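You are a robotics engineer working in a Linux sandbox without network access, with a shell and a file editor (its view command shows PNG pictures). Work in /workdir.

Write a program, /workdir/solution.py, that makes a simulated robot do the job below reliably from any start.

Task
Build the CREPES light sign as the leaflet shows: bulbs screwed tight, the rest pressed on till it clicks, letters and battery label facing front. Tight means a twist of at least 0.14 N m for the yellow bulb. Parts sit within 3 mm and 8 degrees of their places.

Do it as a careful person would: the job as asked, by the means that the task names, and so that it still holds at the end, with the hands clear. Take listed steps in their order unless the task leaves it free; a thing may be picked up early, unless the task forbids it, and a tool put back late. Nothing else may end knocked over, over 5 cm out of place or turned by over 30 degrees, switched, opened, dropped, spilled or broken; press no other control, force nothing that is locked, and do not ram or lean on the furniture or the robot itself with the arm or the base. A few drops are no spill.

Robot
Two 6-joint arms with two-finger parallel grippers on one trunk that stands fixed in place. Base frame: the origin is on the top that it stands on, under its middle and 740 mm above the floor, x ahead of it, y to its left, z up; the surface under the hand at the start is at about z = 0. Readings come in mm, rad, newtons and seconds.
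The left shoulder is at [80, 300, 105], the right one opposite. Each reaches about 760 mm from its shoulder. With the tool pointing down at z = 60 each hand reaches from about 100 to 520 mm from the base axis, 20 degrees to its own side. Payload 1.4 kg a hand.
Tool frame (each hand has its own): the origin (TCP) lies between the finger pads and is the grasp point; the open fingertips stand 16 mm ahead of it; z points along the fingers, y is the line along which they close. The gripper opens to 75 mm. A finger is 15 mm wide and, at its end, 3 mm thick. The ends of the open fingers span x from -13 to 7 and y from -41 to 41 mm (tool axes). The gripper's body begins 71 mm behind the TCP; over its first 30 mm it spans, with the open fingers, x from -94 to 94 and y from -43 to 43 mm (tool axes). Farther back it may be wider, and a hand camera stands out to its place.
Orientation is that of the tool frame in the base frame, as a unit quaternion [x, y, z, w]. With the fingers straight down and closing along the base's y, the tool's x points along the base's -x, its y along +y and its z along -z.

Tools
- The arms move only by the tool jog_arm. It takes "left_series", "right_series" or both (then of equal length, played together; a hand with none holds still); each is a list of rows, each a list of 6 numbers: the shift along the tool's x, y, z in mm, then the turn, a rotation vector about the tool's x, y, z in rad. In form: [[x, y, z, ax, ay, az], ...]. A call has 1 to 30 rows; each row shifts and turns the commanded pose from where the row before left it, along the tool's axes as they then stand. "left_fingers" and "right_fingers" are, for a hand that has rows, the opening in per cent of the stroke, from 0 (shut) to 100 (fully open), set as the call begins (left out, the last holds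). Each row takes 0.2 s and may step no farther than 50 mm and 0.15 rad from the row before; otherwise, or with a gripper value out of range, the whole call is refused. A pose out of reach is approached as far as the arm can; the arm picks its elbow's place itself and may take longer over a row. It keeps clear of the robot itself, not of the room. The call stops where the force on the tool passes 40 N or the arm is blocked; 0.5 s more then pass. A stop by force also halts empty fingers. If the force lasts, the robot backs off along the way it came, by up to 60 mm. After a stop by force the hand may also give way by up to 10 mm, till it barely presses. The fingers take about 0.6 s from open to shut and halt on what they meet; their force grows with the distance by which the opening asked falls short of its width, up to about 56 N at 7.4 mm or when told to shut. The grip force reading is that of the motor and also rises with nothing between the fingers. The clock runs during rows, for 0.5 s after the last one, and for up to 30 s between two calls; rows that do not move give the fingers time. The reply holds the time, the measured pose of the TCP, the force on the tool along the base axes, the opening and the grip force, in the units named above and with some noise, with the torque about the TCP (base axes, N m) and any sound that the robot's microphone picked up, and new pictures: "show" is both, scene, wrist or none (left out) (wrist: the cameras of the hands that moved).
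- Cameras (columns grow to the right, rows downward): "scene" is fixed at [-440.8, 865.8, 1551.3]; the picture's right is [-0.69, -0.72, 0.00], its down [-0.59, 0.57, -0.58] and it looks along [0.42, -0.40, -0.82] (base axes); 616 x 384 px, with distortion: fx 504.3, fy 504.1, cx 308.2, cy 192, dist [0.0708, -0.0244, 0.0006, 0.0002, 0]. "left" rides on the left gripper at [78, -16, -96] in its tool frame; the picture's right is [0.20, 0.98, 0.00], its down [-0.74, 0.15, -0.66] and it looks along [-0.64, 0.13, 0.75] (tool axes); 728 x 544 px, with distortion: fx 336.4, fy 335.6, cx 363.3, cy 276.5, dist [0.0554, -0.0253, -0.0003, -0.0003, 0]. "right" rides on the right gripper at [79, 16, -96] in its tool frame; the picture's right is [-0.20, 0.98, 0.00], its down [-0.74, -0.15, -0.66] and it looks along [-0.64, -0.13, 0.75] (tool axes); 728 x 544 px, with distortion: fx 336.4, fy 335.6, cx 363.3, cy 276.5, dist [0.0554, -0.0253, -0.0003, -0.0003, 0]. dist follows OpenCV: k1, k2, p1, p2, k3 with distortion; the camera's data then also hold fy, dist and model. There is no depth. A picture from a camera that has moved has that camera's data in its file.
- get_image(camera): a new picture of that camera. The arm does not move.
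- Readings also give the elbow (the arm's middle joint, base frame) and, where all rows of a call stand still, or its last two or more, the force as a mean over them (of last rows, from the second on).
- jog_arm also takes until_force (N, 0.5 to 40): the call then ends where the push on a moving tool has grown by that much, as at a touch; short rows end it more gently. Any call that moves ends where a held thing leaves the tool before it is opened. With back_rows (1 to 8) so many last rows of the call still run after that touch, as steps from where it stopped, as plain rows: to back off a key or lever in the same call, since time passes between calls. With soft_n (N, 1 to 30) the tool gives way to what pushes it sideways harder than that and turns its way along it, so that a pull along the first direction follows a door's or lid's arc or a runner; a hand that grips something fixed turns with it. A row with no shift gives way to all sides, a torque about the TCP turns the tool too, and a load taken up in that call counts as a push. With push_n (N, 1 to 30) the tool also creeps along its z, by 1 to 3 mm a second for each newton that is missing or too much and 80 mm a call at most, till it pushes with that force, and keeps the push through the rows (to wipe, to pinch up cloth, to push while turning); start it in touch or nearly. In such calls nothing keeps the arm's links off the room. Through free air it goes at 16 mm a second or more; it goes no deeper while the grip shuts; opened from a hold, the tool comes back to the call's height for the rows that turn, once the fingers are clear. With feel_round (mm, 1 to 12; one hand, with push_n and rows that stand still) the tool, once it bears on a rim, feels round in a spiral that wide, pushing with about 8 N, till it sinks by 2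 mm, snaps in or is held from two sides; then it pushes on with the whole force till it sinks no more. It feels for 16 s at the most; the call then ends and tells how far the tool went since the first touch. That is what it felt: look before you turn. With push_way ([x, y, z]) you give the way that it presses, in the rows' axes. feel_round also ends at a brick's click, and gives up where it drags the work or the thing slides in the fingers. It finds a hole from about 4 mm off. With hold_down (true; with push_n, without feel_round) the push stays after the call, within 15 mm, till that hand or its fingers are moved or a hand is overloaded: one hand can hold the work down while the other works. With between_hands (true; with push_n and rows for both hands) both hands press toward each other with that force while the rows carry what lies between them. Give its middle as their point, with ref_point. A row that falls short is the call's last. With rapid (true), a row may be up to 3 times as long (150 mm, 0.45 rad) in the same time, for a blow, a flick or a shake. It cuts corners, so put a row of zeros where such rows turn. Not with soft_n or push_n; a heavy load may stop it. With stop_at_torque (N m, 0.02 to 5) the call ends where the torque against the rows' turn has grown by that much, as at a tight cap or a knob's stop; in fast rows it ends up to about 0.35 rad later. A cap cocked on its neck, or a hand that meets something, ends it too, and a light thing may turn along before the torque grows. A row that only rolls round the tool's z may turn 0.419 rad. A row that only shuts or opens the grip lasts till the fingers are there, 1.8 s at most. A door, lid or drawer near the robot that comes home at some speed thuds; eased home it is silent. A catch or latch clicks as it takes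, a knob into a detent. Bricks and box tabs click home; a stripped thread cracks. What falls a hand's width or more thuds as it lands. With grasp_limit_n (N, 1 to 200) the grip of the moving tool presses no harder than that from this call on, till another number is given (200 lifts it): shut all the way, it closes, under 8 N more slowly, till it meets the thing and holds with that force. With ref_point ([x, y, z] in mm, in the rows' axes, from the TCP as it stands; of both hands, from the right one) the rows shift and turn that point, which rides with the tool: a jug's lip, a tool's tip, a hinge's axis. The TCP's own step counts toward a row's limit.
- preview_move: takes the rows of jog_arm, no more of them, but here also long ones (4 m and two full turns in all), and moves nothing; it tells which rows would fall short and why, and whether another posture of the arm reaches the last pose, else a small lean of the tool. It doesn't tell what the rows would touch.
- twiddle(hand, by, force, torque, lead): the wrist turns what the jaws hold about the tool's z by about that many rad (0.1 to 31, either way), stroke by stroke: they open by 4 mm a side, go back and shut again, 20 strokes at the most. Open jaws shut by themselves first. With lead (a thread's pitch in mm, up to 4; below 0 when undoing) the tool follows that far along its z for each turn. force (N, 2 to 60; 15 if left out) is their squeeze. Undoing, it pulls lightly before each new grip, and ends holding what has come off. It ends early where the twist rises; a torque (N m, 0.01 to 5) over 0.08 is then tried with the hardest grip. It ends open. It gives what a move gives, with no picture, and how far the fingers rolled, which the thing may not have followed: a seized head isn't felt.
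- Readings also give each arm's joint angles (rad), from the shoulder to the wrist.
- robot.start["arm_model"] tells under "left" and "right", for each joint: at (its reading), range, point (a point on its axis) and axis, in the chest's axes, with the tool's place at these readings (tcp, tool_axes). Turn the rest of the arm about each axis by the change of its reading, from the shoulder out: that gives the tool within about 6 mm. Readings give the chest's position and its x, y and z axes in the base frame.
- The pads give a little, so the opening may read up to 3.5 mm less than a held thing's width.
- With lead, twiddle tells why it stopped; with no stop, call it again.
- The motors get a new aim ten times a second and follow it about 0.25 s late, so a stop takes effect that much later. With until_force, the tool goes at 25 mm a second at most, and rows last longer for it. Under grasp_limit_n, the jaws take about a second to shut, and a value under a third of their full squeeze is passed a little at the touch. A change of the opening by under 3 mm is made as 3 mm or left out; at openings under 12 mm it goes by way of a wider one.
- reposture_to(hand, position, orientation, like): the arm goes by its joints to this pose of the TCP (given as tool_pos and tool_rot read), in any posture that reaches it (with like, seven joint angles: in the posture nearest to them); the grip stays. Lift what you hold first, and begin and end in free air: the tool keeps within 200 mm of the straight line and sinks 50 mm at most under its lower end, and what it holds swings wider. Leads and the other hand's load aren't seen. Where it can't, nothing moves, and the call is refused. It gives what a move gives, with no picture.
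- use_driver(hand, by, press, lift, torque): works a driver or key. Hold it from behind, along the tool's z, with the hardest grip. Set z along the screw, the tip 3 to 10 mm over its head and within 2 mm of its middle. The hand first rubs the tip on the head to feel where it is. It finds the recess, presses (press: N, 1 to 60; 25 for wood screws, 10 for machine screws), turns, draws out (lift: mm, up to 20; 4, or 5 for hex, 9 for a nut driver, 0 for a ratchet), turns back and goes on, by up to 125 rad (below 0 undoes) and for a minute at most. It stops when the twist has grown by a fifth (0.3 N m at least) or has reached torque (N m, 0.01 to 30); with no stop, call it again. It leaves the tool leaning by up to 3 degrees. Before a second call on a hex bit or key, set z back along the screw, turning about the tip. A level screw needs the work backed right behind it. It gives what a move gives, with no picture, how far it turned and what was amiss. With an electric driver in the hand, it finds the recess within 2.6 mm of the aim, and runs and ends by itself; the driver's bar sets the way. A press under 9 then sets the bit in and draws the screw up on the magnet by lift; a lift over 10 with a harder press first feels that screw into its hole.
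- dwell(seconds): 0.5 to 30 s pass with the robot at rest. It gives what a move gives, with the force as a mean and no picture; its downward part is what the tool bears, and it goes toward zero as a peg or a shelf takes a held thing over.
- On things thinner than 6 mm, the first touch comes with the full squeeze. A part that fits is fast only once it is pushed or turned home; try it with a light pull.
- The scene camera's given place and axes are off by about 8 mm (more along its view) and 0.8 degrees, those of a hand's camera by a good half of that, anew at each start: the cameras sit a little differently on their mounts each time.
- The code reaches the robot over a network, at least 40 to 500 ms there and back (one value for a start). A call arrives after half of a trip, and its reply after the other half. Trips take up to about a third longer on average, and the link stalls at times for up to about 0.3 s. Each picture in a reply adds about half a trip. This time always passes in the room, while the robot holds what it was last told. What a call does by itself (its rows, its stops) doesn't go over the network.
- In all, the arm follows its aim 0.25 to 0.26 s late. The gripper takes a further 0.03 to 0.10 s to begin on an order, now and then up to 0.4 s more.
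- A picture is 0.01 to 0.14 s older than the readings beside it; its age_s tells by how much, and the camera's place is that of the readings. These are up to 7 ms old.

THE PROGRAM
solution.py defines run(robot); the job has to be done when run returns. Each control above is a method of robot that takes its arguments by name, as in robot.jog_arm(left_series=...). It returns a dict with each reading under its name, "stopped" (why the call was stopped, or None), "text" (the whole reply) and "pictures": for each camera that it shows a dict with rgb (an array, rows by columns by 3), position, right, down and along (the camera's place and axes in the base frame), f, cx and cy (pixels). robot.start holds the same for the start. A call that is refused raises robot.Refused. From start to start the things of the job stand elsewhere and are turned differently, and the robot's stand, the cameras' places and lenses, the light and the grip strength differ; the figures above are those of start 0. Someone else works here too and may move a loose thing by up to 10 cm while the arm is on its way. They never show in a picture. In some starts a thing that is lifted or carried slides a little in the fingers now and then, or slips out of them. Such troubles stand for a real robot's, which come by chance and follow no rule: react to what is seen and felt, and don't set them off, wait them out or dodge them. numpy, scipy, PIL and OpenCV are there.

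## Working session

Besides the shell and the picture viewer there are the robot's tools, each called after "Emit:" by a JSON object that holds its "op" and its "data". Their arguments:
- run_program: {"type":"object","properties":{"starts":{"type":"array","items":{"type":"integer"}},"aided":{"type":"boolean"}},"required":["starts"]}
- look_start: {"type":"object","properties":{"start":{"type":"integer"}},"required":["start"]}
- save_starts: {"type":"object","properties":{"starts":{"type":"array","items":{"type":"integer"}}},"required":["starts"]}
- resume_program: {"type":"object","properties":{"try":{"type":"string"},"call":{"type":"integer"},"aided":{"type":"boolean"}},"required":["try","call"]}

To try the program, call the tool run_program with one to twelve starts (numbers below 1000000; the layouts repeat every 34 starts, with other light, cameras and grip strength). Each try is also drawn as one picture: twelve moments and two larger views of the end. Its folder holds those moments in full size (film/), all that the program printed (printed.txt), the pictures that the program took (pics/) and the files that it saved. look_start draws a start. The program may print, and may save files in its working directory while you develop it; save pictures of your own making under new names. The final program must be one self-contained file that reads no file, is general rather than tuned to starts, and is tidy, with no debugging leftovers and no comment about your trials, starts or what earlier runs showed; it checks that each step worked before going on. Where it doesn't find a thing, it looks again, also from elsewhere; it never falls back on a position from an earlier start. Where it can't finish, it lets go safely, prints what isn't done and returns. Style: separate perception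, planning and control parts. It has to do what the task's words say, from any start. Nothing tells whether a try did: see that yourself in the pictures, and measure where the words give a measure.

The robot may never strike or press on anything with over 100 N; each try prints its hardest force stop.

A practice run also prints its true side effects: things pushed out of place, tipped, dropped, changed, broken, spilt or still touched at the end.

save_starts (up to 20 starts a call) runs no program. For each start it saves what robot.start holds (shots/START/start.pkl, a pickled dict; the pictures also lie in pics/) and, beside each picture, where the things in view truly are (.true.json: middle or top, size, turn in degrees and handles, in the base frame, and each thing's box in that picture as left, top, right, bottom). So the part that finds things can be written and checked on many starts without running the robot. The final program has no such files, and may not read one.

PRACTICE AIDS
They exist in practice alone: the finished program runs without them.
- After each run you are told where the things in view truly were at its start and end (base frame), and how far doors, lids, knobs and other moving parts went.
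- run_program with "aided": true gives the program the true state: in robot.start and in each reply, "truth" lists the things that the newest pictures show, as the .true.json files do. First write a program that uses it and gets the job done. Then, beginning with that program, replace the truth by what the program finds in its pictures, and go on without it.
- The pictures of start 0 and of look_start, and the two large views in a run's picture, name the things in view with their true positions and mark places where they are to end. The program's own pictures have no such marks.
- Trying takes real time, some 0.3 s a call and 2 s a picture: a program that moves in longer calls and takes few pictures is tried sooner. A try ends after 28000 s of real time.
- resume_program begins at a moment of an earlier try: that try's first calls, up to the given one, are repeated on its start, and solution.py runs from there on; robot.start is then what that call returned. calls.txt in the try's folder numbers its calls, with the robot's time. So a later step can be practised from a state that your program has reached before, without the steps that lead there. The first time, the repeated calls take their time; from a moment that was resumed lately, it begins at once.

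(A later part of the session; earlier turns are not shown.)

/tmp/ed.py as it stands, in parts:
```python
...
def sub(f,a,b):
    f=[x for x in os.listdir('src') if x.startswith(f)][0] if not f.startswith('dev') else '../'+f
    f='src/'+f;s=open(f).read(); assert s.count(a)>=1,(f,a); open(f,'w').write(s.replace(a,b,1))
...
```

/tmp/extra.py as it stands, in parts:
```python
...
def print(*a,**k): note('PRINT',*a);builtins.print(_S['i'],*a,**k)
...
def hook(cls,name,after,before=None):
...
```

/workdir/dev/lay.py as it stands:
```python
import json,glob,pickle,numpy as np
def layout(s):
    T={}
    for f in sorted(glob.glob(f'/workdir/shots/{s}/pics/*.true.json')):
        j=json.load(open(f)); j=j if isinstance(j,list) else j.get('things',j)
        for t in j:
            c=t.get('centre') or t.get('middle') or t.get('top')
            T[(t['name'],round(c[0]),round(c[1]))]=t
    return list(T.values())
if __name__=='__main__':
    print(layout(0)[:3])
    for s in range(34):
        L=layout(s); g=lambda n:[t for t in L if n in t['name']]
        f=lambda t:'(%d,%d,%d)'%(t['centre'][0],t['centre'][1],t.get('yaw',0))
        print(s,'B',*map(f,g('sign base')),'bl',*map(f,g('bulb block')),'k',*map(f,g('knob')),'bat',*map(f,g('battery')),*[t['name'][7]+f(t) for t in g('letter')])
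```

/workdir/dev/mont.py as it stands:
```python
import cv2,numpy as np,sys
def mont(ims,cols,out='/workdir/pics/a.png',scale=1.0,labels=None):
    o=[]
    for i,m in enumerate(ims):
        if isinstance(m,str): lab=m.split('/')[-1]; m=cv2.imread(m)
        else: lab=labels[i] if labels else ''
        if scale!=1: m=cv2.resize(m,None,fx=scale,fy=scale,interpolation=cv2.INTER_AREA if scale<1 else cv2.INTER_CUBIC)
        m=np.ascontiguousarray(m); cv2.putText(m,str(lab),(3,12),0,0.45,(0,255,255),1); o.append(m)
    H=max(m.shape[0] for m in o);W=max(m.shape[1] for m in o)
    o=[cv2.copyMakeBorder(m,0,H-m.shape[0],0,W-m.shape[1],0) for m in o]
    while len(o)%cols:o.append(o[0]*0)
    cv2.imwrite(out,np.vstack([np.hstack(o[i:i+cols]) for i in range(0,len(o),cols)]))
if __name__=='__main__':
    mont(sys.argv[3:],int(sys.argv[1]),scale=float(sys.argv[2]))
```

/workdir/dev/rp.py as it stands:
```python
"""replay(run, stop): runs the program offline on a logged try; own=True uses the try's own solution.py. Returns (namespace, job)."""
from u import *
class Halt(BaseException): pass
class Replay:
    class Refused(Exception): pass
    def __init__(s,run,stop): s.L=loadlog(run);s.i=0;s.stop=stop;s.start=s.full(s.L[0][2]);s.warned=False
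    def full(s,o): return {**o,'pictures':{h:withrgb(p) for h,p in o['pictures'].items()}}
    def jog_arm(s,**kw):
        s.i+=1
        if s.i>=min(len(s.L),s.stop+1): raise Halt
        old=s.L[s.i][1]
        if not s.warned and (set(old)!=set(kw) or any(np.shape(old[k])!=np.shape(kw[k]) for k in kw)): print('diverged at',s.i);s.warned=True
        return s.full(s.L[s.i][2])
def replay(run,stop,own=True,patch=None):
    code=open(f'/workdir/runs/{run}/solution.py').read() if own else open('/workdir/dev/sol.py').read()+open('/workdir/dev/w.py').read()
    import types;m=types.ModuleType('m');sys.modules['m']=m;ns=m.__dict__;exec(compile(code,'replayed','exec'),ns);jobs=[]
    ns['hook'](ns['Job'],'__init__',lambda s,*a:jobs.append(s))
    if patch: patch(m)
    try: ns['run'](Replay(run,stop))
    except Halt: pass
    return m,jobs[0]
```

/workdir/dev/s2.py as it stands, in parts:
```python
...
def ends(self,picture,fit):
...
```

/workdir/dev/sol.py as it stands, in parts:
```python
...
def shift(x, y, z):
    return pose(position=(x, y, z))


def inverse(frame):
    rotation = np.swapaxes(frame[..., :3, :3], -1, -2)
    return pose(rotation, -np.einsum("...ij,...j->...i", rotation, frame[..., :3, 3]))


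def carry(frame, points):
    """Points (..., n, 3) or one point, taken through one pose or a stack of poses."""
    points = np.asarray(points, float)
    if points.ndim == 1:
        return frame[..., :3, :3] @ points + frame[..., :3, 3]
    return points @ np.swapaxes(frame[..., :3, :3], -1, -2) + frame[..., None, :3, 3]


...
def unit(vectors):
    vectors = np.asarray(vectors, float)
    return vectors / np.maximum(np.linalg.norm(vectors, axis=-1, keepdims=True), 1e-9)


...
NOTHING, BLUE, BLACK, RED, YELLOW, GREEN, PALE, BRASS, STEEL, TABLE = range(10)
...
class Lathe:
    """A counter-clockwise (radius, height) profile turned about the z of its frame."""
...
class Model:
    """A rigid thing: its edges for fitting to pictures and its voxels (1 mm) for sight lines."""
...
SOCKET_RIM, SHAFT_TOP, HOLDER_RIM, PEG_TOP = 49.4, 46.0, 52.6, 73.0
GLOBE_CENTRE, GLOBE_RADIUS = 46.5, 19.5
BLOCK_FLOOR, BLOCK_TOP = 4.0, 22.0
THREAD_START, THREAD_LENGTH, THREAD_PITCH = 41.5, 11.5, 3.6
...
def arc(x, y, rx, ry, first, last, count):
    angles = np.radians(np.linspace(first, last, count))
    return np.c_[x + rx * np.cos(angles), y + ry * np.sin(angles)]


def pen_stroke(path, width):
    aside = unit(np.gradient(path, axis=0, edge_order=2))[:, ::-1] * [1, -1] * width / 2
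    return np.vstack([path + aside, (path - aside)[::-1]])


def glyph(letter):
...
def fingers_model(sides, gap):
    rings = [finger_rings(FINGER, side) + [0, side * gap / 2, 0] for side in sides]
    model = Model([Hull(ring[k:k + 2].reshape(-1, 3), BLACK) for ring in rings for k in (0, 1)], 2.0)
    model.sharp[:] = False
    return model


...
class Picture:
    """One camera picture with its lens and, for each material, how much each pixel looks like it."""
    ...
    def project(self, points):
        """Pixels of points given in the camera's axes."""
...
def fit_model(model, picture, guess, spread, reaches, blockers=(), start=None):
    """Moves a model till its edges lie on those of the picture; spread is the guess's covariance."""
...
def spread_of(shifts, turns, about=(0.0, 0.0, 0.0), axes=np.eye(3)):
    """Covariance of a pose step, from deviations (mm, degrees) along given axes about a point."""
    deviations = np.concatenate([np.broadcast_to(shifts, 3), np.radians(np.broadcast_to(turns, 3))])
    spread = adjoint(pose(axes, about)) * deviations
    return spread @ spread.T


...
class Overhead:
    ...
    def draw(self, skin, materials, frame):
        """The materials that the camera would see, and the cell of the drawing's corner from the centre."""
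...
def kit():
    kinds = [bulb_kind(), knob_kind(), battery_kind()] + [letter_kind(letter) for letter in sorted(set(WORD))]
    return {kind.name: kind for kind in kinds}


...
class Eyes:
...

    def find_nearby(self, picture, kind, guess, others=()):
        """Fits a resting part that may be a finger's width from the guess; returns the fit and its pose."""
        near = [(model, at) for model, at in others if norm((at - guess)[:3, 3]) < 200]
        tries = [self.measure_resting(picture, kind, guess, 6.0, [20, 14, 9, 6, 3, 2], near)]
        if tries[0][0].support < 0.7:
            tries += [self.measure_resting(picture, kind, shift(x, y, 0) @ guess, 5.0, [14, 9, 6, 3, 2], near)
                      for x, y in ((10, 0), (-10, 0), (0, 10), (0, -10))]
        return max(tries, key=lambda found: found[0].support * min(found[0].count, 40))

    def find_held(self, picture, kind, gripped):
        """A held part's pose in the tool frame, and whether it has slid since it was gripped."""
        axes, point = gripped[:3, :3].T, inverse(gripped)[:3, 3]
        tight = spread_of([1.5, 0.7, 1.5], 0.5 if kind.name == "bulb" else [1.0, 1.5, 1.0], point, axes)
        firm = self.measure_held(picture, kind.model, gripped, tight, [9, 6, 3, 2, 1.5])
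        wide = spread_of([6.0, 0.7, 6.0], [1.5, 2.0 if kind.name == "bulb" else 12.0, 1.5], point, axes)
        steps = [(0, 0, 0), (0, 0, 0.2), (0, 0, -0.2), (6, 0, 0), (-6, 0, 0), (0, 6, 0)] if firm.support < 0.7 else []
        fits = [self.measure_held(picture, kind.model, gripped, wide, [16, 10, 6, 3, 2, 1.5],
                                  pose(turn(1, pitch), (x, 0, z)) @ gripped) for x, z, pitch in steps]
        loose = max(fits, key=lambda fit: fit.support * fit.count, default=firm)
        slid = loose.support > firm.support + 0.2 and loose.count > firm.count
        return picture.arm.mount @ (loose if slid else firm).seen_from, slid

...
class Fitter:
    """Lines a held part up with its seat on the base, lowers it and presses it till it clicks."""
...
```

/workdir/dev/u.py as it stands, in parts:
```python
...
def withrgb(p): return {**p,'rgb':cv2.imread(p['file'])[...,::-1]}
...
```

```bash
cd /workdir/dev && cat p1.py; cat ../src/67*.py; cat ed.py
```

```text
from u import *
from lay import layout
t=time.time();K={k:letter_kind(k) for k in 'CREPS'};K.update(battery=battery_kind(),knob=knob_kind(),bulb=bulb_kind());BM=base_model();BS=BM.skin(2)
SH={h:HandShape(h) for h in HANDS}
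def truth_things(L):
    out=[]
    for t in L:
        n=t['name'];c=t['centre'];y=np.radians(t['yaw'])
        if 'letter' in n: k=K[n[7].upper()]
        elif 'battery' in n: k=K['battery']
        elif 'knob' in n: k=K['knob']
        elif 'yellow' in n: out.append([K['bulb'],shift(c[0],c[1],4)]);continue
        else: continue
        out.append([k,on_table(c[0],c[1],y)@k.rests[0]])
    return out
def static(L):
    H=np.zeros(MAP_SHAPE,np.int16);stamp_column(H,0,0,48,600)
    for s in(-1,1): stamp_column(H,60,300*s,65,150)
    for t in L:
        c=t['centre'];T=on_table(c[0],c[1],np.radians(t['yaw']));sz=np.array(t['size'])
        if 'sign base' in t['name']: B=T;stamp_points(H,carry(T,BS))
        elif any(w in t['name'] for w in('leaflet','jar','sugar','bulb block')):
            g=np.mgrid[-.5:.5:300j,-.5:.5:150j].reshape(2,-1).T;z=np.ones(len(g))
            if 'leaflet' in t['name']: z=np.clip((g[:,1]+.5)*1.8,0.02,1)
            stamp_points(H,carry(T,np.c_[g,z]*sz))
    return H,B
def spots(H,n=26):
    D=ndimage.distance_transform_edt(H==0)*MAP_CELL
    P=np.mgrid[120:640:20,-580:581:20].reshape(2,-1).T.astype(float);d=D[map_cells(P)];out=[]
    r=np.min([np.linalg.norm(P-[60,s*300],axis=1) for s in(-1,1)],0);sc=np.where((d>48)&(r>170)&(r<570),np.minimum(d,130),-1.)
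    while len(out)<n and sc.max()>0:
        k=sc.argmax();out.append((P[k],d[k]));sc[np.linalg.norm(P-P[k],axis=1)<70]=-1
    return out
def plan(kind,T,goal,H,lift,extra=None):
    C=Calibration();ter=Terrain(H);R={h:Reach(SH[h],C,ter) for h in HANDS}
    st=[Station(T@SPINS if kind.round else T[None],25 if kind.name=='bulb' else 12)]
    if extra is None:
      for p,d in spots(H):
        for rest in kind.rests[:1 if kind.round else 2]+(kind.rests[3:5] if kind.name=='battery' else []):
            if d>62 or rest[2,2]**2>.9: st.append(Station(shift(*p,0)@SPINS@rest,12,0.002*max(0,110-d)))
    else: st+=[Station(e@SPINS,25) for e in extra]
    st.append(Station(goal@SPINS if kind.round else goal[None],lift))
    P=TransferPlanner(kind,R,st);ch=P.plan()
    if not ch: return 'X'+('' if P.can_take() else 't')+('' if np.isfinite(P.costs[P.last]).any() else 'g')
    return ''.join(c.hand[0] for c in ch)+'%d'%round(np.degrees(np.arccos(-ch[-1].grip.tool[2,2].clip(-1,1))))
if __name__=='__main__':
  print(time.time()-t,{k:len(v.grips) for k,v in K.items()},len(SH['left'].points))
  for s in map(int,sys.argv[1:]) if sys.argv[1:] else range(34):
    L=layout(s);H0,B=static(L);th=truth_things(L);res=[];t=time.time()
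    socks=sorted([B@shift(x,-40,40) for x in SOCKETS],key=lambda T:-np.linalg.norm(T[:2,3]-[60,-300]))
    goals=[('bulb',g,20) for g in socks]+[('knob',B@shift(SHAFT,-40,33.5),20),('battery',B@shift(HOLDER,-40,31),28)]+[(k,B@shift(x,45,62),18) for k,x in zip(WORD,LETTER_PLACES)]
    done=set()
    for n,(name,g,lift) in enumerate(goals):
        c=[i for i,x in enumerate(th) if x[0].name==name and i not in done]
        if not c: res.append('?');continue
        i=min(c,key=lambda i:th[i][1][0,3]);done.add(i)
        H=H0.copy()
        for j,(k,T) in enumerate(th):
            if j!=i: stamp_points(H,carry(T,k.skin))
        res.append(name[0]+':'+plan(th[i][0],th[i][1],g,H,lift,socks[n+1:] if name=='bulb' else None));th[i][1]=g
    print(s,*res,'%.0fs'%(time.time()-t),flush=True)
# ----------------------------------------------------------------------------------------------
# Planning: where to look from
# ----------------------------------------------------------------------------------------------

VIEW_LOW, VIEW_HIGH = np.array([-1.4, -0.35, 0.6, 0.4, 0.6, -1.95]), np.array([1.4, 1.1, 2.4, 1.48, 2.54, 1.95])


@dataclass
class Wish:
    """Points to be seen from about a distance, the way they face, how much each is still wanted, and views had."""
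    points: np.ndarray
    distance: float
    facing: np.ndarray = field(default_factory=UP.copy)
    weights: np.ndarray = 1.0
    tried: list = field(default_factory=list)

    def quality(self, cameras):
        """How well (0 to 1) each camera would show each point in the part of its picture above the fingers."""
        seen = carry(inverse(cameras), self.points)
        across, down = np.moveaxis(seen[..., :2] / np.maximum(seen[..., 2:], 1.0), -1, 0)
        framed = ramp(np.abs(across), 1.0, 0.85) * ramp(down, -0.76, -0.64) * ramp(down - 0.35 * np.abs(across), -0.1, -0.2)
        length = np.linalg.norm(seen, axis=-1)
        square_on = (cameras[:, None, :3, 3] - self.points) @ self.facing / length
        near = ramp(length / self.distance, 2.4, 1.0) * ramp(length / self.distance, 0.4, 0.75)
        return framed * near * ramp(square_on, 0.15 + 0.2 * self.facing[2], 0.85)


class ViewFinder:
    """A stock of poses of one hand in which its camera looks down on the table."""

    def __init__(self, hand, mount, random):
        joints = random.uniform(VIEW_LOW, VIEW_HIGH, (24000, 6))
        tools = arm_pose(hand, joints)
        gaze = (tools @ mount)[:, 2, :3] @ unit([0.0, -0.42, 1.0])
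        usable = (gaze < -0.5) & (tools[:, 2, 3] > 70) & (SIDE[hand] * tools[:, 1, 3] > -130)
        self.hand, self.joints, self.tools, self.cameras = hand, joints[usable], tools[usable], tools[usable] @ mount

    def ranked(self, reach, now, wish):
        """(merit, hand, joint readings) of the best free views."""
        ends = np.stack([self.tools[:, :3, 3], self.cameras[:, :3, 3]], 1)
        options = np.flatnonzero(reach.terrain.clearance(ends) > 20.0)[:1500000 // len(wish.points)]
        quality = wish.quality(self.cameras[options]) * wish.weights
        discount = 1 - 0.07 * np.abs(self.joints[options] - now).max(1)
        for hand, joints in wish.tried:
            if hand == self.hand:
                discount *= ramp(np.linalg.norm(self.joints[options] - joints, axis=1), 0.2, 1.2)
        best = np.argsort(-quality.sum(1) * discount)[:200]
        options, quality, discount = options[best], quality[best], discount[best]
        for share in (0.1, 0.2, 0.35):
            between = wish.points + share * (self.cameras[options, None, :3, 3] - wish.points)
            quality *= np.where(reach.terrain.heights[map_cells(between)][..., 0] < between[..., 2] + 10.0, 1.0, 0.6)
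        joints = reach.joints(self.tools[options])
        merits = quality.sum(1) * discount * (joint_room(joints) > 0.02) * (reach.clearance(joints, STROKE) > 14.0)
        return [(merits[k], self.hand, joints[k]) for k in np.argsort(-merits)[:6] if merits[k] > 0]
import os; os.chdir('/workdir')
def sub(f,a,b):
    f=[x for x in os.listdir('src') if x.startswith(f)][0] if not f.startswith('dev') else '../'+f
    f='src/'+f;s=open(f).read(); assert s.count(a)>=1,(f,a); open(f,'w').write(s.replace(a,b,1))
def between(f,a,b,new):
    f='src/'+[x for x in os.listdir('src') if x.startswith(f)][0];s=open(f).read();i=s.index(a);j=s.index(b,i) if b else len(s);open(f,'w').write(s[:i]+new+s[j:])
```

```bash
cd /workdir && grep -v "look \|  base \|things\|test\|  open\|stops so far" runs/009_start5/notes.txt | cut -c1-165 | sed -n 2,34p; grep -v "look \|  base \|things\|test\|  open\|stops so far" runs/009_start0/notes.txt | cut -c1-165 | sed -n 2,18p
```

```text
21 99s PLAN bulb 1 [ 437. -350.   37.] r/16>[339.  88.  42.]u cpu 0.5
23 132s   sight bulb 1.00 60 [ 0.7  1.4  0.5 -0.  -0.   0. ]
26 138s   took 38.50 [-0.6  0.  -1.2 -0.2 -0.  -0.2] F [0.0, 0.2, -0.7]
28 150s   held  [ 0.7  0.1  1.7 -0.  -0.  -0. ] gap 38.50 0.46/39 0.52/40 0.52/40 0.53/41 0.52/40 0.54/42 0.53/41
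28 150s   seat [ 1.2 -0.4 15.7  0.3  0.2 -0. ] 0.74/436 TRUE [343.0, 85.0, 88.0] yaw -163.0 tilt 1
29 152s   held  [ 0.7  0.1  1.8  0.  -0.   0. ] gap 38.50 0.45/37 0.51/39 0.51/39 0.51/39 0.51/40 0.51/39 0.51/39
29 152s   seat [ 0.3 -0.9 13.   0.1  0.3 -0. ] 0.73/424 TRUE [342.0, 85.0, 85.0] yaw -163.0 tilt 1
30 154s   held  [ 0.7  0.1  1.8  0.  -0.   0. ] gap 38.50 0.45/38 0.53/39 0.53/39 0.53/39 0.54/39 0.54/40 0.52/39
30 154s   seat [ 0.5 -0.5 11.4 -0.3 -0.  -0. ] 0.75/430 TRUE [342.0, 85.0, 84.0] yaw -163.0 tilt 1
31 156s   lowered [ 3.8 -1.3  1.5 -0.4 -1.2 -0. ] [-1.1, 0.5, 4.3]
34 160s   seat  0.65/316 
34 160s   bulb left 14.71 TRUE [343.0, 85.0, 74.0] yaw -172.0 tilt 0
36 170s   seat  0.74/308 
36 170s   bulb left 15.82 TRUE [343.0, 85.0, 74.0] yaw -172.0 tilt 0
40 183s   stroke 31 rest 1 deg off 1.8 tq [0.0, 0.09, 0.08] F [1.6, -0.7, 3.4] gf 12.50
45 199s   stroke 31 rest 1 deg off 2.3 tq [0.0, 0.06, 0.05] F [1.2, -1.5, 3.7] gf 13.40
50 216s   stroke 31 rest 1 deg off 2.0 tq [-0.11, 0.04, 0.03] F [2.4, -0.3, 1.8] gf 11.60
55 232s   stroke 31 rest 1 deg off 2.6 tq [-0.01, 0.09, 0.03] F [0.7, -1.2, 4.3] gf 13.10
60 247s   REPLY stopped in row 9 (left hand): the torque grew by the amount asked; the commanded pose is now the measured one
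60 247s   stroke 31 rest 50 deg off 5.5 tq [0.03, 0.03, -0.06] F [-0.7, 1.0, 0.4] gf 12.30
62 250s   seat  0.80/584 
62 250s   bulb left 6.99 TRUE [343.0, 85.0, 63.0] yaw -163.0 tilt 0
62 250s PRINT bulb 1: the bulb has not turned tight
63 257s   seat  0.74/335 
63 257s   bulb left 5.35 TRUE [343.0, 85.0, 63.0] yaw -163.0 tilt 0
66 263s   REPLY stopped in row 3 (left hand): the torque grew by the amount asked; the commanded pose is now the measured one
66 263s   stroke 31 rest 137 deg off 5.5 tq [0.04, 0.08, -0.16] F [1.5, -0.3, 2.3] gf 12.90
68 266s   seat  0.75/340 
68 266s   bulb left 5.29 TRUE [343.0, 85.0, 63.0] yaw -161.0 tilt 0
68 266s PRINT bulb 1: the bulb has not turned tight
69 268s   seat  0.74/335 
69 268s   bulb left 5.32 TRUE [343.0, 85.0, 63.0] yaw -161.0 tilt 0
72 274s   REPLY stopped in row 3 (left hand): the torque grew by the amount asked; the commanded pose is now the measured one
20 81s PLAN bulb 1 [433. -97.  37.] r/8>[163. 142.  42.]u cpu 0.5
21 100s   sight bulb 0.74 59 [ 0.7  1.4  3.1  0.3 -0.2  0.1]
23 104s   took 38.60 [-0.3  0.   0.6  0.1  0.  -0.1] F [1.1, 0.4, 1.7]
25 112s   held  [-1.1 -0.3  0.8 -0.1 -0.5 -0. ] gap 38.60 0.52/51 0.54/54 0.54/52 0.56/52 0.54/53 0.53/50 0.53/50
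25 112s   seat [-4.7  0.9 15.8 -0.3  1.2  0. ] 0.86/492 TRUE [159.0, 138.0, 89.0] yaw 117.0 tilt 0
26 114s   held  [-1.   0.1 -0.3  0.  -0.1  0. ] gap 38.60 0.39/46 0.44/47 0.43/43 0.39/43 0.45/46 0.46/47 0.47/47
26 114s   seat [ 0.5 -0.7 11.6 -0.1 -0.3 -0. ] 0.81/417 TRUE [156.0, 142.0, 84.0] yaw 117.0 tilt 1
27 116s   held  [-1.1  0.1 -0.2  0.1 -0.   0. ] gap 38.60 0.42/49 0.50/52 0.43/43 0.40/41 0.39/42 0.46/48 0.40/43
27 116s   seat [ 0.5 -0.6 13.3  0.  -0.4  0. ] 0.85/438 TRUE [156.0, 142.0, 86.0] yaw 117.0 tilt 1
28 117s   held  [-1.1 -0.  -0.   0.  -0.1  0. ] gap 38.60 0.40/48 0.51/51 0.38/38 0.50/47 0.49/45 0.41/43 0.45/44
28 117s   seat [ 0.   1.3 10.   0.4 -0.2  0. ] 0.82/420 TRUE [156.0, 140.0, 83.0] yaw 117.0 tilt 1
29 119s   held  [-1.   0.1 -0.2  0.1 -0.   0. ] gap 38.60 0.39/46 0.47/46 0.46/43 0.42/43 0.38/41 0.38/41 0.48/46
29 119s   seat [-0.3 -0.1 11.4  0.2 -0.1  0. ] 0.84/425 TRUE [157.0, 141.0, 84.0] yaw 117.0 tilt 1
30 121s   lowered [ 1.8  0.1  1.1 -0.1 -0.2 -0. ] [3.1, 2.3, 6.4]
33 125s   seat  0.75/408 
33 125s   bulb left 15.22 TRUE [156.0, 142.0, 74.0] yaw 108.0 tilt 0
35 133s   seat  0.74/291 
```

```bash
cd /workdir/dev && cat > b1.py <<'E'
from rp import *
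out=[]
for run,stop in (('009_start5',100),('009_start0',62)):
    def patch(m):
        old=m.Fitter.locate
        def f(s,p,seat):
            r=old(s,p,seat)
            if s.mover.hold is None and r is not None:
                T=[t for t in s.rig.reply['truth'] if 'yellow' in t['name']];t=min(T,key=lambda t:norm(np.array(t['centre'])-r[:3,3]))
                out.append((run,m._S['i'],s.rig.reply['pictures'][p.arm.hand],p.hidden.copy(),np.linalg.inv(p.camera)@r,t['centre'][2]-33))
            return r
        m.Fitter.locate=f
    replay(run,stop,patch=patch)
pickle.dump(out,open('bulbs.pkl','wb'))
E
python3 b1.py | tail -1; cat > b2.py <<'E'
from u import *
def globe(r):
    g=arc(0,0,r,r,-89.9,89.9,19);g[[0,-1],0]=0;return Model([Lathe(g,YELLOW)],2.0)
G=globe(19.5)
for run,i,shot,hid,S,z in pickle.load(open('bulbs.pkl','rb')):
    p=Picture(shot);p.hidden=hid;g=S@shift(0,0,z-THREAD_START+GLOBE_CENTRE)
    f=fit_model(G,p,g,spread_of(6,.1),[20,12,7,4,2,1.5]);eye=inverse(S)[:3,3];c=(inverse(S)@f.seen_from)[:3,3];d=unit(c-eye)
    t=-(eye[:2]@d[:2])/(d[:2]@d[:2]);hit=eye+t*d;true=z-THREAD_START+GLOBE_CENTRE
    print(run,i,'z',z,'sup %.2f/%d'%(f.support,f.count),'angle %.0f'%np.degrees(np.arccos(-d[2])),'dist %.0f'%norm(c-eye),'free fit',(c-[0,0,true]).round(1),'ray',(hit-[0,0,true]).round(1),'radius %.2f'%(19.5*norm([0,0,true]-eye)/norm(c-eye)))
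E
python3 b2.py
```

```text
62 224s real 20.81 cpu 53.44
009_start5 34 z 41.0 sup 0.84/51 angle 17 dist 160 free fit [0.7 0.5 3.8] ray [ 0.  -0.   0.9] radius 19.97
009_start5 36 z 41.0 sup 0.76/60 angle 30 dist 167 free fit [2.5 0.2 4.7] ray [-0.   0.   0.3] radius 20.12
009_start5 62 z 30.0 sup 0.52/45 angle 29 dist 169 free fit [-2.7 -0.5  5.6] ray [-0.   0.   0.6] radius 20.22
009_start5 63 z 30.0 sup 0.82/63 angle 30 dist 171 free fit [2.6 0.1 5.1] ray [ 0.  -0.1  0.7] radius 20.16
009_start5 68 z 30.0 sup 0.83/62 angle 30 dist 170 free fit [2.7 0.1 5.3] ray [ 0.  -0.1  0.7] radius 20.18
009_start5 69 z 30.0 sup 0.83/65 angle 30 dist 169 free fit [2.8 0.1 5.4] ray [ 0.  -0.1  0.5] radius 20.20
009_start5 74 z 30.0 sup 0.73/57 angle 30 dist 168 free fit [2.5 0.1 5.1] ray [ 0.  -0.1  0.7] radius 20.16
009_start5 75 z 30.0 sup 0.80/63 angle 30 dist 168 free fit [2.7 0.2 5.3] ray [ 0.  -0.1  0.7] radius 20.19
009_start5 80 z 30.0 sup 0.78/62 angle 30 dist 170 free fit [2.7 0.2 5.3] ray [ 0.  -0.1  0.6] radius 20.18
009_start5 81 z 30.0 sup 0.78/62 angle 31 dist 167 free fit [2.8 0.2 5.3] ray [ 0.  -0.   0.6] radius 20.20
009_start5 86 z 30.0 sup 0.80/62 angle 30 dist 167 free fit [2.6 0.2 5.2] ray [ 0.  -0.1  0.7] radius 20.18
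009_start5 87 z 30.0 sup 0.77/63 angle 30 dist 167 free fit [2.7 0.2 5.3] ray [ 0.  -0.   0.7] radius 20.20
009_start5 92 z 30.0 sup 0.79/60 angle 31 dist 167 free fit [2.7 0.1 5.1] ray [ 0.  -0.1  0.6] radius 20.17
009_start5 93 z 30.0 sup 0.80/61 angle 30 dist 168 free fit [2.8 0.1 5.4] ray [ 0.  -0.1  0.6] radius 20.20
009_start5 98 z 30.0 sup 0.79/62 angle 30 dist 167 free fit [ 2.7 -0.   5.2] ray [ 0.  -0.1  0.6] radius 20.18
009_start5 99 z 30.0 sup 0.80/63 angle 30 dist 169 free fit [2.6 0.2 5.3] ray [ 0.  -0.   0.7] radius 20.19
009_start0 33 z 41.0 sup 0.69/50 angle 21 dist 158 free fit [-1.2 -0.7  4.3] ray [ 0.  -0.1  0.7] radius 20.06
009_start0 35 z 41.0 sup 0.79/60 angle 29 dist 158 free fit [ 2.  -0.6  4. ] ray [-0.  -0.1  0.3] radius 20.06
009_start0 56 z 30.0 sup 0.42/33 angle 29 dist 165 free fit [ 1.9  0.9 -1.1] ray [0.1 1.  2.1] radius 19.28
```

```bash
cd /workdir/dev && cat >> b2.py <<'E'
ims=[]
for run,i,shot,hid,S,z in pickle.load(open('bulbs.pkl','rb')):
    if (run[-1],i) in (('0',56),('5',62),('0',33)):
        p=Picture(shot);p.hidden=hid;g=S@shift(0,0,z-THREAD_START+GLOBE_CENTRE);u=p.project(g[:3,3]);c=(*(u-90),*(u+90))
        ims+=[draw(p,[(globe(20.1),g)],2,crop=c),cv2.resize(cv2.cvtColor(p.looks[YELLOW],cv2.COLOR_GRAY2BGR),None,fx=2,fy=2)[int(2*c[1]):int(2*c[3]),int(2*c[0]):int(2*c[2])]]
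mont(ims[::2]+ims[1::2],3)
E
python3 b2.py >/dev/null
```

```text
(no output)
```

View /workdir/pics/a.png

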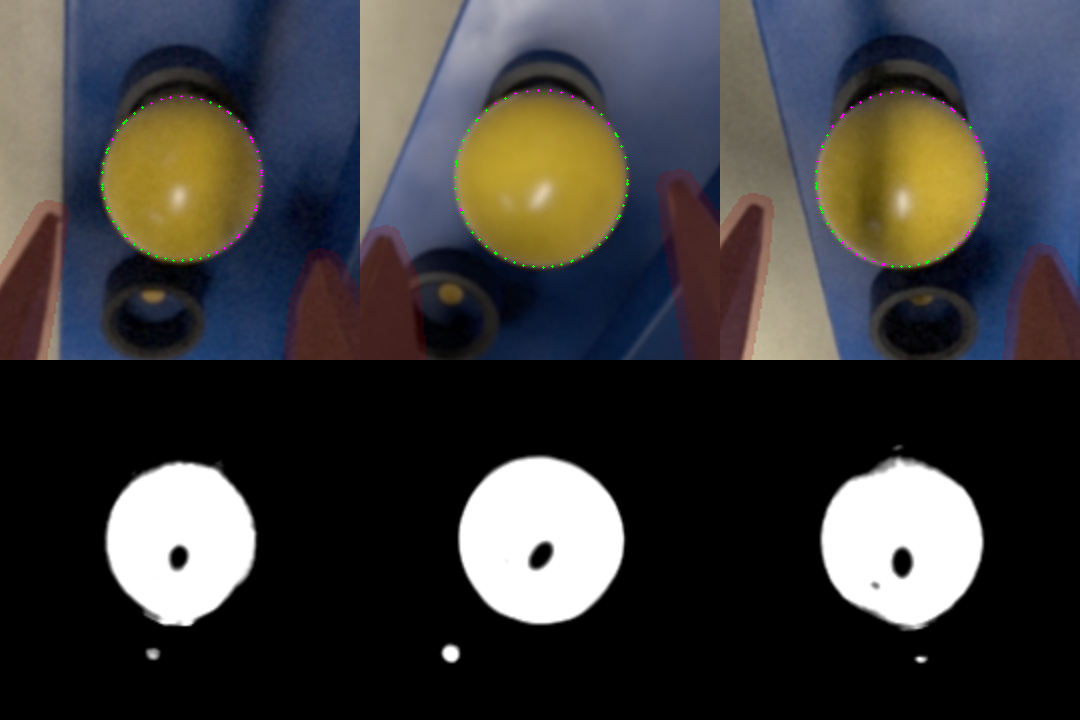

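```bash
cd /workdir/dev && cat > g1.py <<'E'
from rp import *
run,stop=sys.argv[1],int(sys.argv[2]);out=[]
def patch(m):
    def keep(tag,s,p,k,seen): out.append(dict(run=run,i=m._S['i'],tag=tag,kind=k.name,shot={a:b for a,b in s.rig.reply['pictures'][p.arm.hand].items() if a!='rgb'},hidden=np.packbits(p.hidden),body=np.packbits(p.body),seen=seen,mount=p.arm.mount,gap=p.gap,camera=p.camera))
    m.hook(m.Eyes,'find_nearby',lambda s,r,b,p,k,*a:keep('sight',s,p,k,r[0].seen_from))
    m.hook(m.Eyes,'find_held',lambda s,r,b,p,k,g:keep('held',s,p,k,inverse(p.arm.mount)@r[0]))
replay(run,stop,patch=patch);pickle.dump(out,open(f'close_{run}.pkl','wb'));print(run,len(out))
E
(python3 g1.py 009_start3 100; python3 g1.py 009_start13 125;python3 g1.py 009_start0 33) 2>&1 | grep ^009 & (python3 g1.py 009_start22 139; python3 g1.py 009_start1 50; python3 g1.py 009_start5 33) 2>&1 | grep ^009; wait
python3 - <<'E'
from ed import *
sub('30','GLOBE_CENTRE, GLOBE_RADIUS = 46.5, 19.5','GLOBE_CENTRE, GLOBE_RADIUS = 46.5, 20.1')
sub('30','''def pen_stroke(path, width):
    aside = unit(np.gradient(path, axis=0, edge_order=2))[:, ::-1] * [1, -1] * width / 2
    return np.vstack([path + aside, (path - aside)[::-1]])''','''def pen_stroke(path, width):
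    """The outline of a stroke along a path, with square ends."""
    ahead = unit(np.gradient(path, axis=0, edge_order=2)) * width / 2
    path, aside = np.vstack([path[0] - ahead[0], path, path[-1] + ahead[-1]]), ahead[np.r_[0, :len(path), -1], ::-1] * [1, -1]
    return np.vstack([path + aside, (path - aside)[::-1]])''')
E
cat > g2.py <<'E'
from u import *
K=kit();FM={s:fingers_model([s],0.0) for s in(-1,1)}
def load(): return [d for f in sorted(glob.glob('close_*.pkl')) for d in pickle.load(open(f,'rb'))]
def pic(d):
    p=Picture(withrgb(d['shot']));p.hidden=np.unpackbits(d['body' if d['tag']=='held' else 'hidden']).reshape(544,728);into=inverse(d['mount'])
    return p,[(FM[s],into@shift(0,s*d['gap']/2,0)) for s in(-1,1)] if d['tag']=='held' else []
def refit(d):
    p,bl=pic(d);k=K[d['kind']];return p,k,fit_model(k.model,p,d['seen'],spread_of(2,1.5,k.model.middle),[9,6,3,2,1.5],bl)
def view(ds,cols=3,half=150):
    ims=[]
    for d in ds:
        p,k,f=refit(d);u=np.clip(p.project(carry(f.seen_from,k.model.middle)),half,np.array([728,480])-half)
        ims.append(cv2.resize(draw(p,[(k.model,f.seen_from)],2,crop=(*(u-half),*(u+half))),(420,420),interpolation=cv2.INTER_AREA))
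    mont(ims,cols,labels=['%s %d'%(d['run'][9:],d['i']) for d in ds])
if __name__=='__main__':
    D=load()
    if len(sys.argv)>1: view([[d for d in D if d['run'][9:]+':'+str(d['i'])==a][0] for a in sys.argv[1:]])
    else:
        import collections;R=collections.defaultdict(list)
        for d in D: R[d['kind'],d['tag']].append('%s:%d=%.2f'%(d['run'][9:],d['i'],refit(d)[2].support))
        for k in sorted(R): print(*k,*R[k][:14])
E
python3 g2.py; python3 g2.py 3:58 3:62 3:80 22:121 22:131 22:135
```

```text
009_start22 22
009_start1 8
009_start5 4
009_start3 24
009_start13 29
009_start0 6
C held 13:117=0.62 3:62=0.43 3:70=0.96 3:84=0.52 3:85=0.48 3:86=0.45 3:87=0.51 3:88=0.48 3:89=0.45 3:92=0.51 3:93=0.48 3:94=0.50 3:95=0.53 3:96=0.51
C sight 13:114=0.79 13:121=0.72 3:58=0.47 3:66=0.76 3:75=0.49 3:80=0.49
E held 22:62=0.87 22:71=0.63 22:72=0.63 22:73=0.62 22:74=0.63 22:75=0.62
E sight 22:59=0.59 22:67=0.64
P held 22:33=0.57 22:42=0.82 22:50=0.71 22:51=0.67 22:52=0.69
P sight 22:23=0.78 22:28=0.69 22:37=0.83 22:47=0.60
R held 1:29=0.58 1:37=0.76 1:45=0.52 1:46=0.60 1:47=0.55
R sight 1:25=0.72 1:34=0.65 1:42=0.95
S held 22:131=0.70
S sight 22:121=0.62 22:126=0.57 22:135=0.66 22:139=0.64
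battery held 13:54=0.61 13:63=0.89 13:74=0.98 13:86=0.84 13:95=0.84 13:104=0.78 13:105=0.80 13:106=0.82 13:107=0.83
battery sight 13:45=0.72 13:50=0.89 13:58=1.00 13:68=0.95 13:70=0.99 13:78=0.15 13:81=0.92 13:90=1.00 13:99=0.86 13:100=0.75
bulb held 0:25=0.47 0:26=0.48 0:27=0.48 0:28=0.46 0:29=0.44 5:28=0.42 5:29=0.40 5:30=0.39
bulb sight 0:21=0.76 5:23=1.00
knob held 13:25=0.53 13:35=0.62 13:36=0.45 13:37=0.46 13:38=0.45 3:26=0.67 3:27=0.61 3:28=0.69 3:29=0.67 3:30=0.68
knob sight 13:22=0.81 13:30=0.83 3:23=0.82
```

View /workdir/pics/a.png

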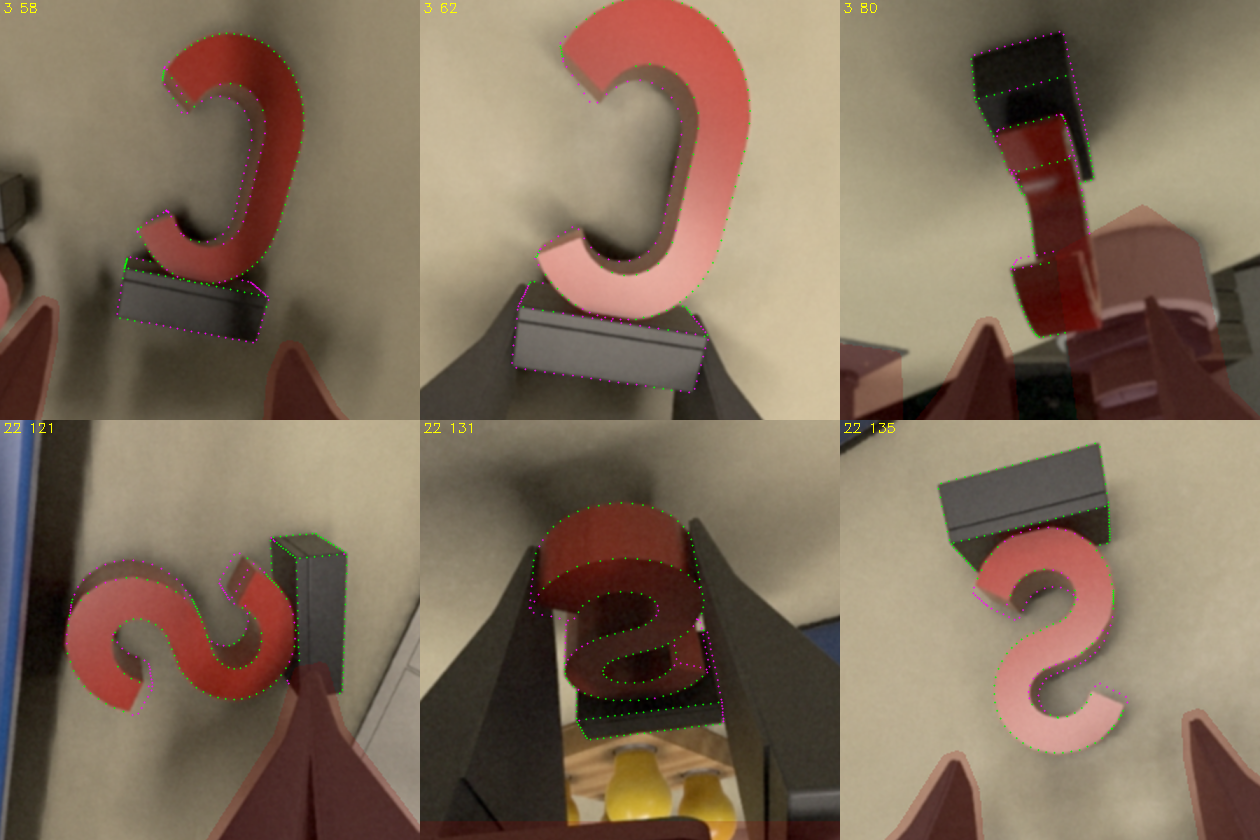

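```bash
cd /workdir; wc -l src/*.py; ls dev; ls runs | tail -30
```

```text
    13 src/00_head.py
   148 src/10_geometry.py
   192 src/20_solids.py
   110 src/30_parts.py
   228 src/40_vision.py
    74 src/42_search.py
   105 src/45_calibration.py
   157 src/55_grips.py
   108 src/60_space.py
   118 src/65_transfers.py
    77 src/66_strokes.py
    54 src/67_views.py
   135 src/70_rig.py
   259 src/75_eyes.py
   111 src/78_room.py
   190 src/80_moves.py
   158 src/81_scout.py
    80 src/82_fitting.py
    84 src/85_screwing.py
   170 src/90_job.py
  2571 total
__pycache__
b1.py
b2.py
ba0.py
build.py
bulbs.pkl
c1.py
c2.py
close_009_start0.pkl
close_009_start1.pkl
close_009_start13.pkl
close_009_start22.pkl
close_009_start3.pkl
close_009_start5.pkl
ed.py
ex.py
finger.pkl
fits13.pkl
g1.py
g2.py
k1.py
k2.py
k3.py
k4.py
kin.py
lay.py
letters.pkl
mk.sh
mont.py
obs13.pkl
p1.py
q.py
rec.py
rp.py
s1.py
s2.py
s3.py
s4.py
sh.py
shape.py
sol.py
t1.py
t2.py
t3.py
t4.py
t5.py
t6.py
t7.py
trace.py
u.py
v1.py
w.py
x1.py
x2.py
x3.py
003_start0
004_start13
005_start13
006_start10
006_start32
007_start0
007_start29
008_start0
008_start1
008_start10
008_start13
008_start19
008_start2
008_start22
008_start28
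008_start3
008_start5
009_start0
009_start1
009_start13
009_start22
009_start3
009_start5
010_start0
011_start22
```

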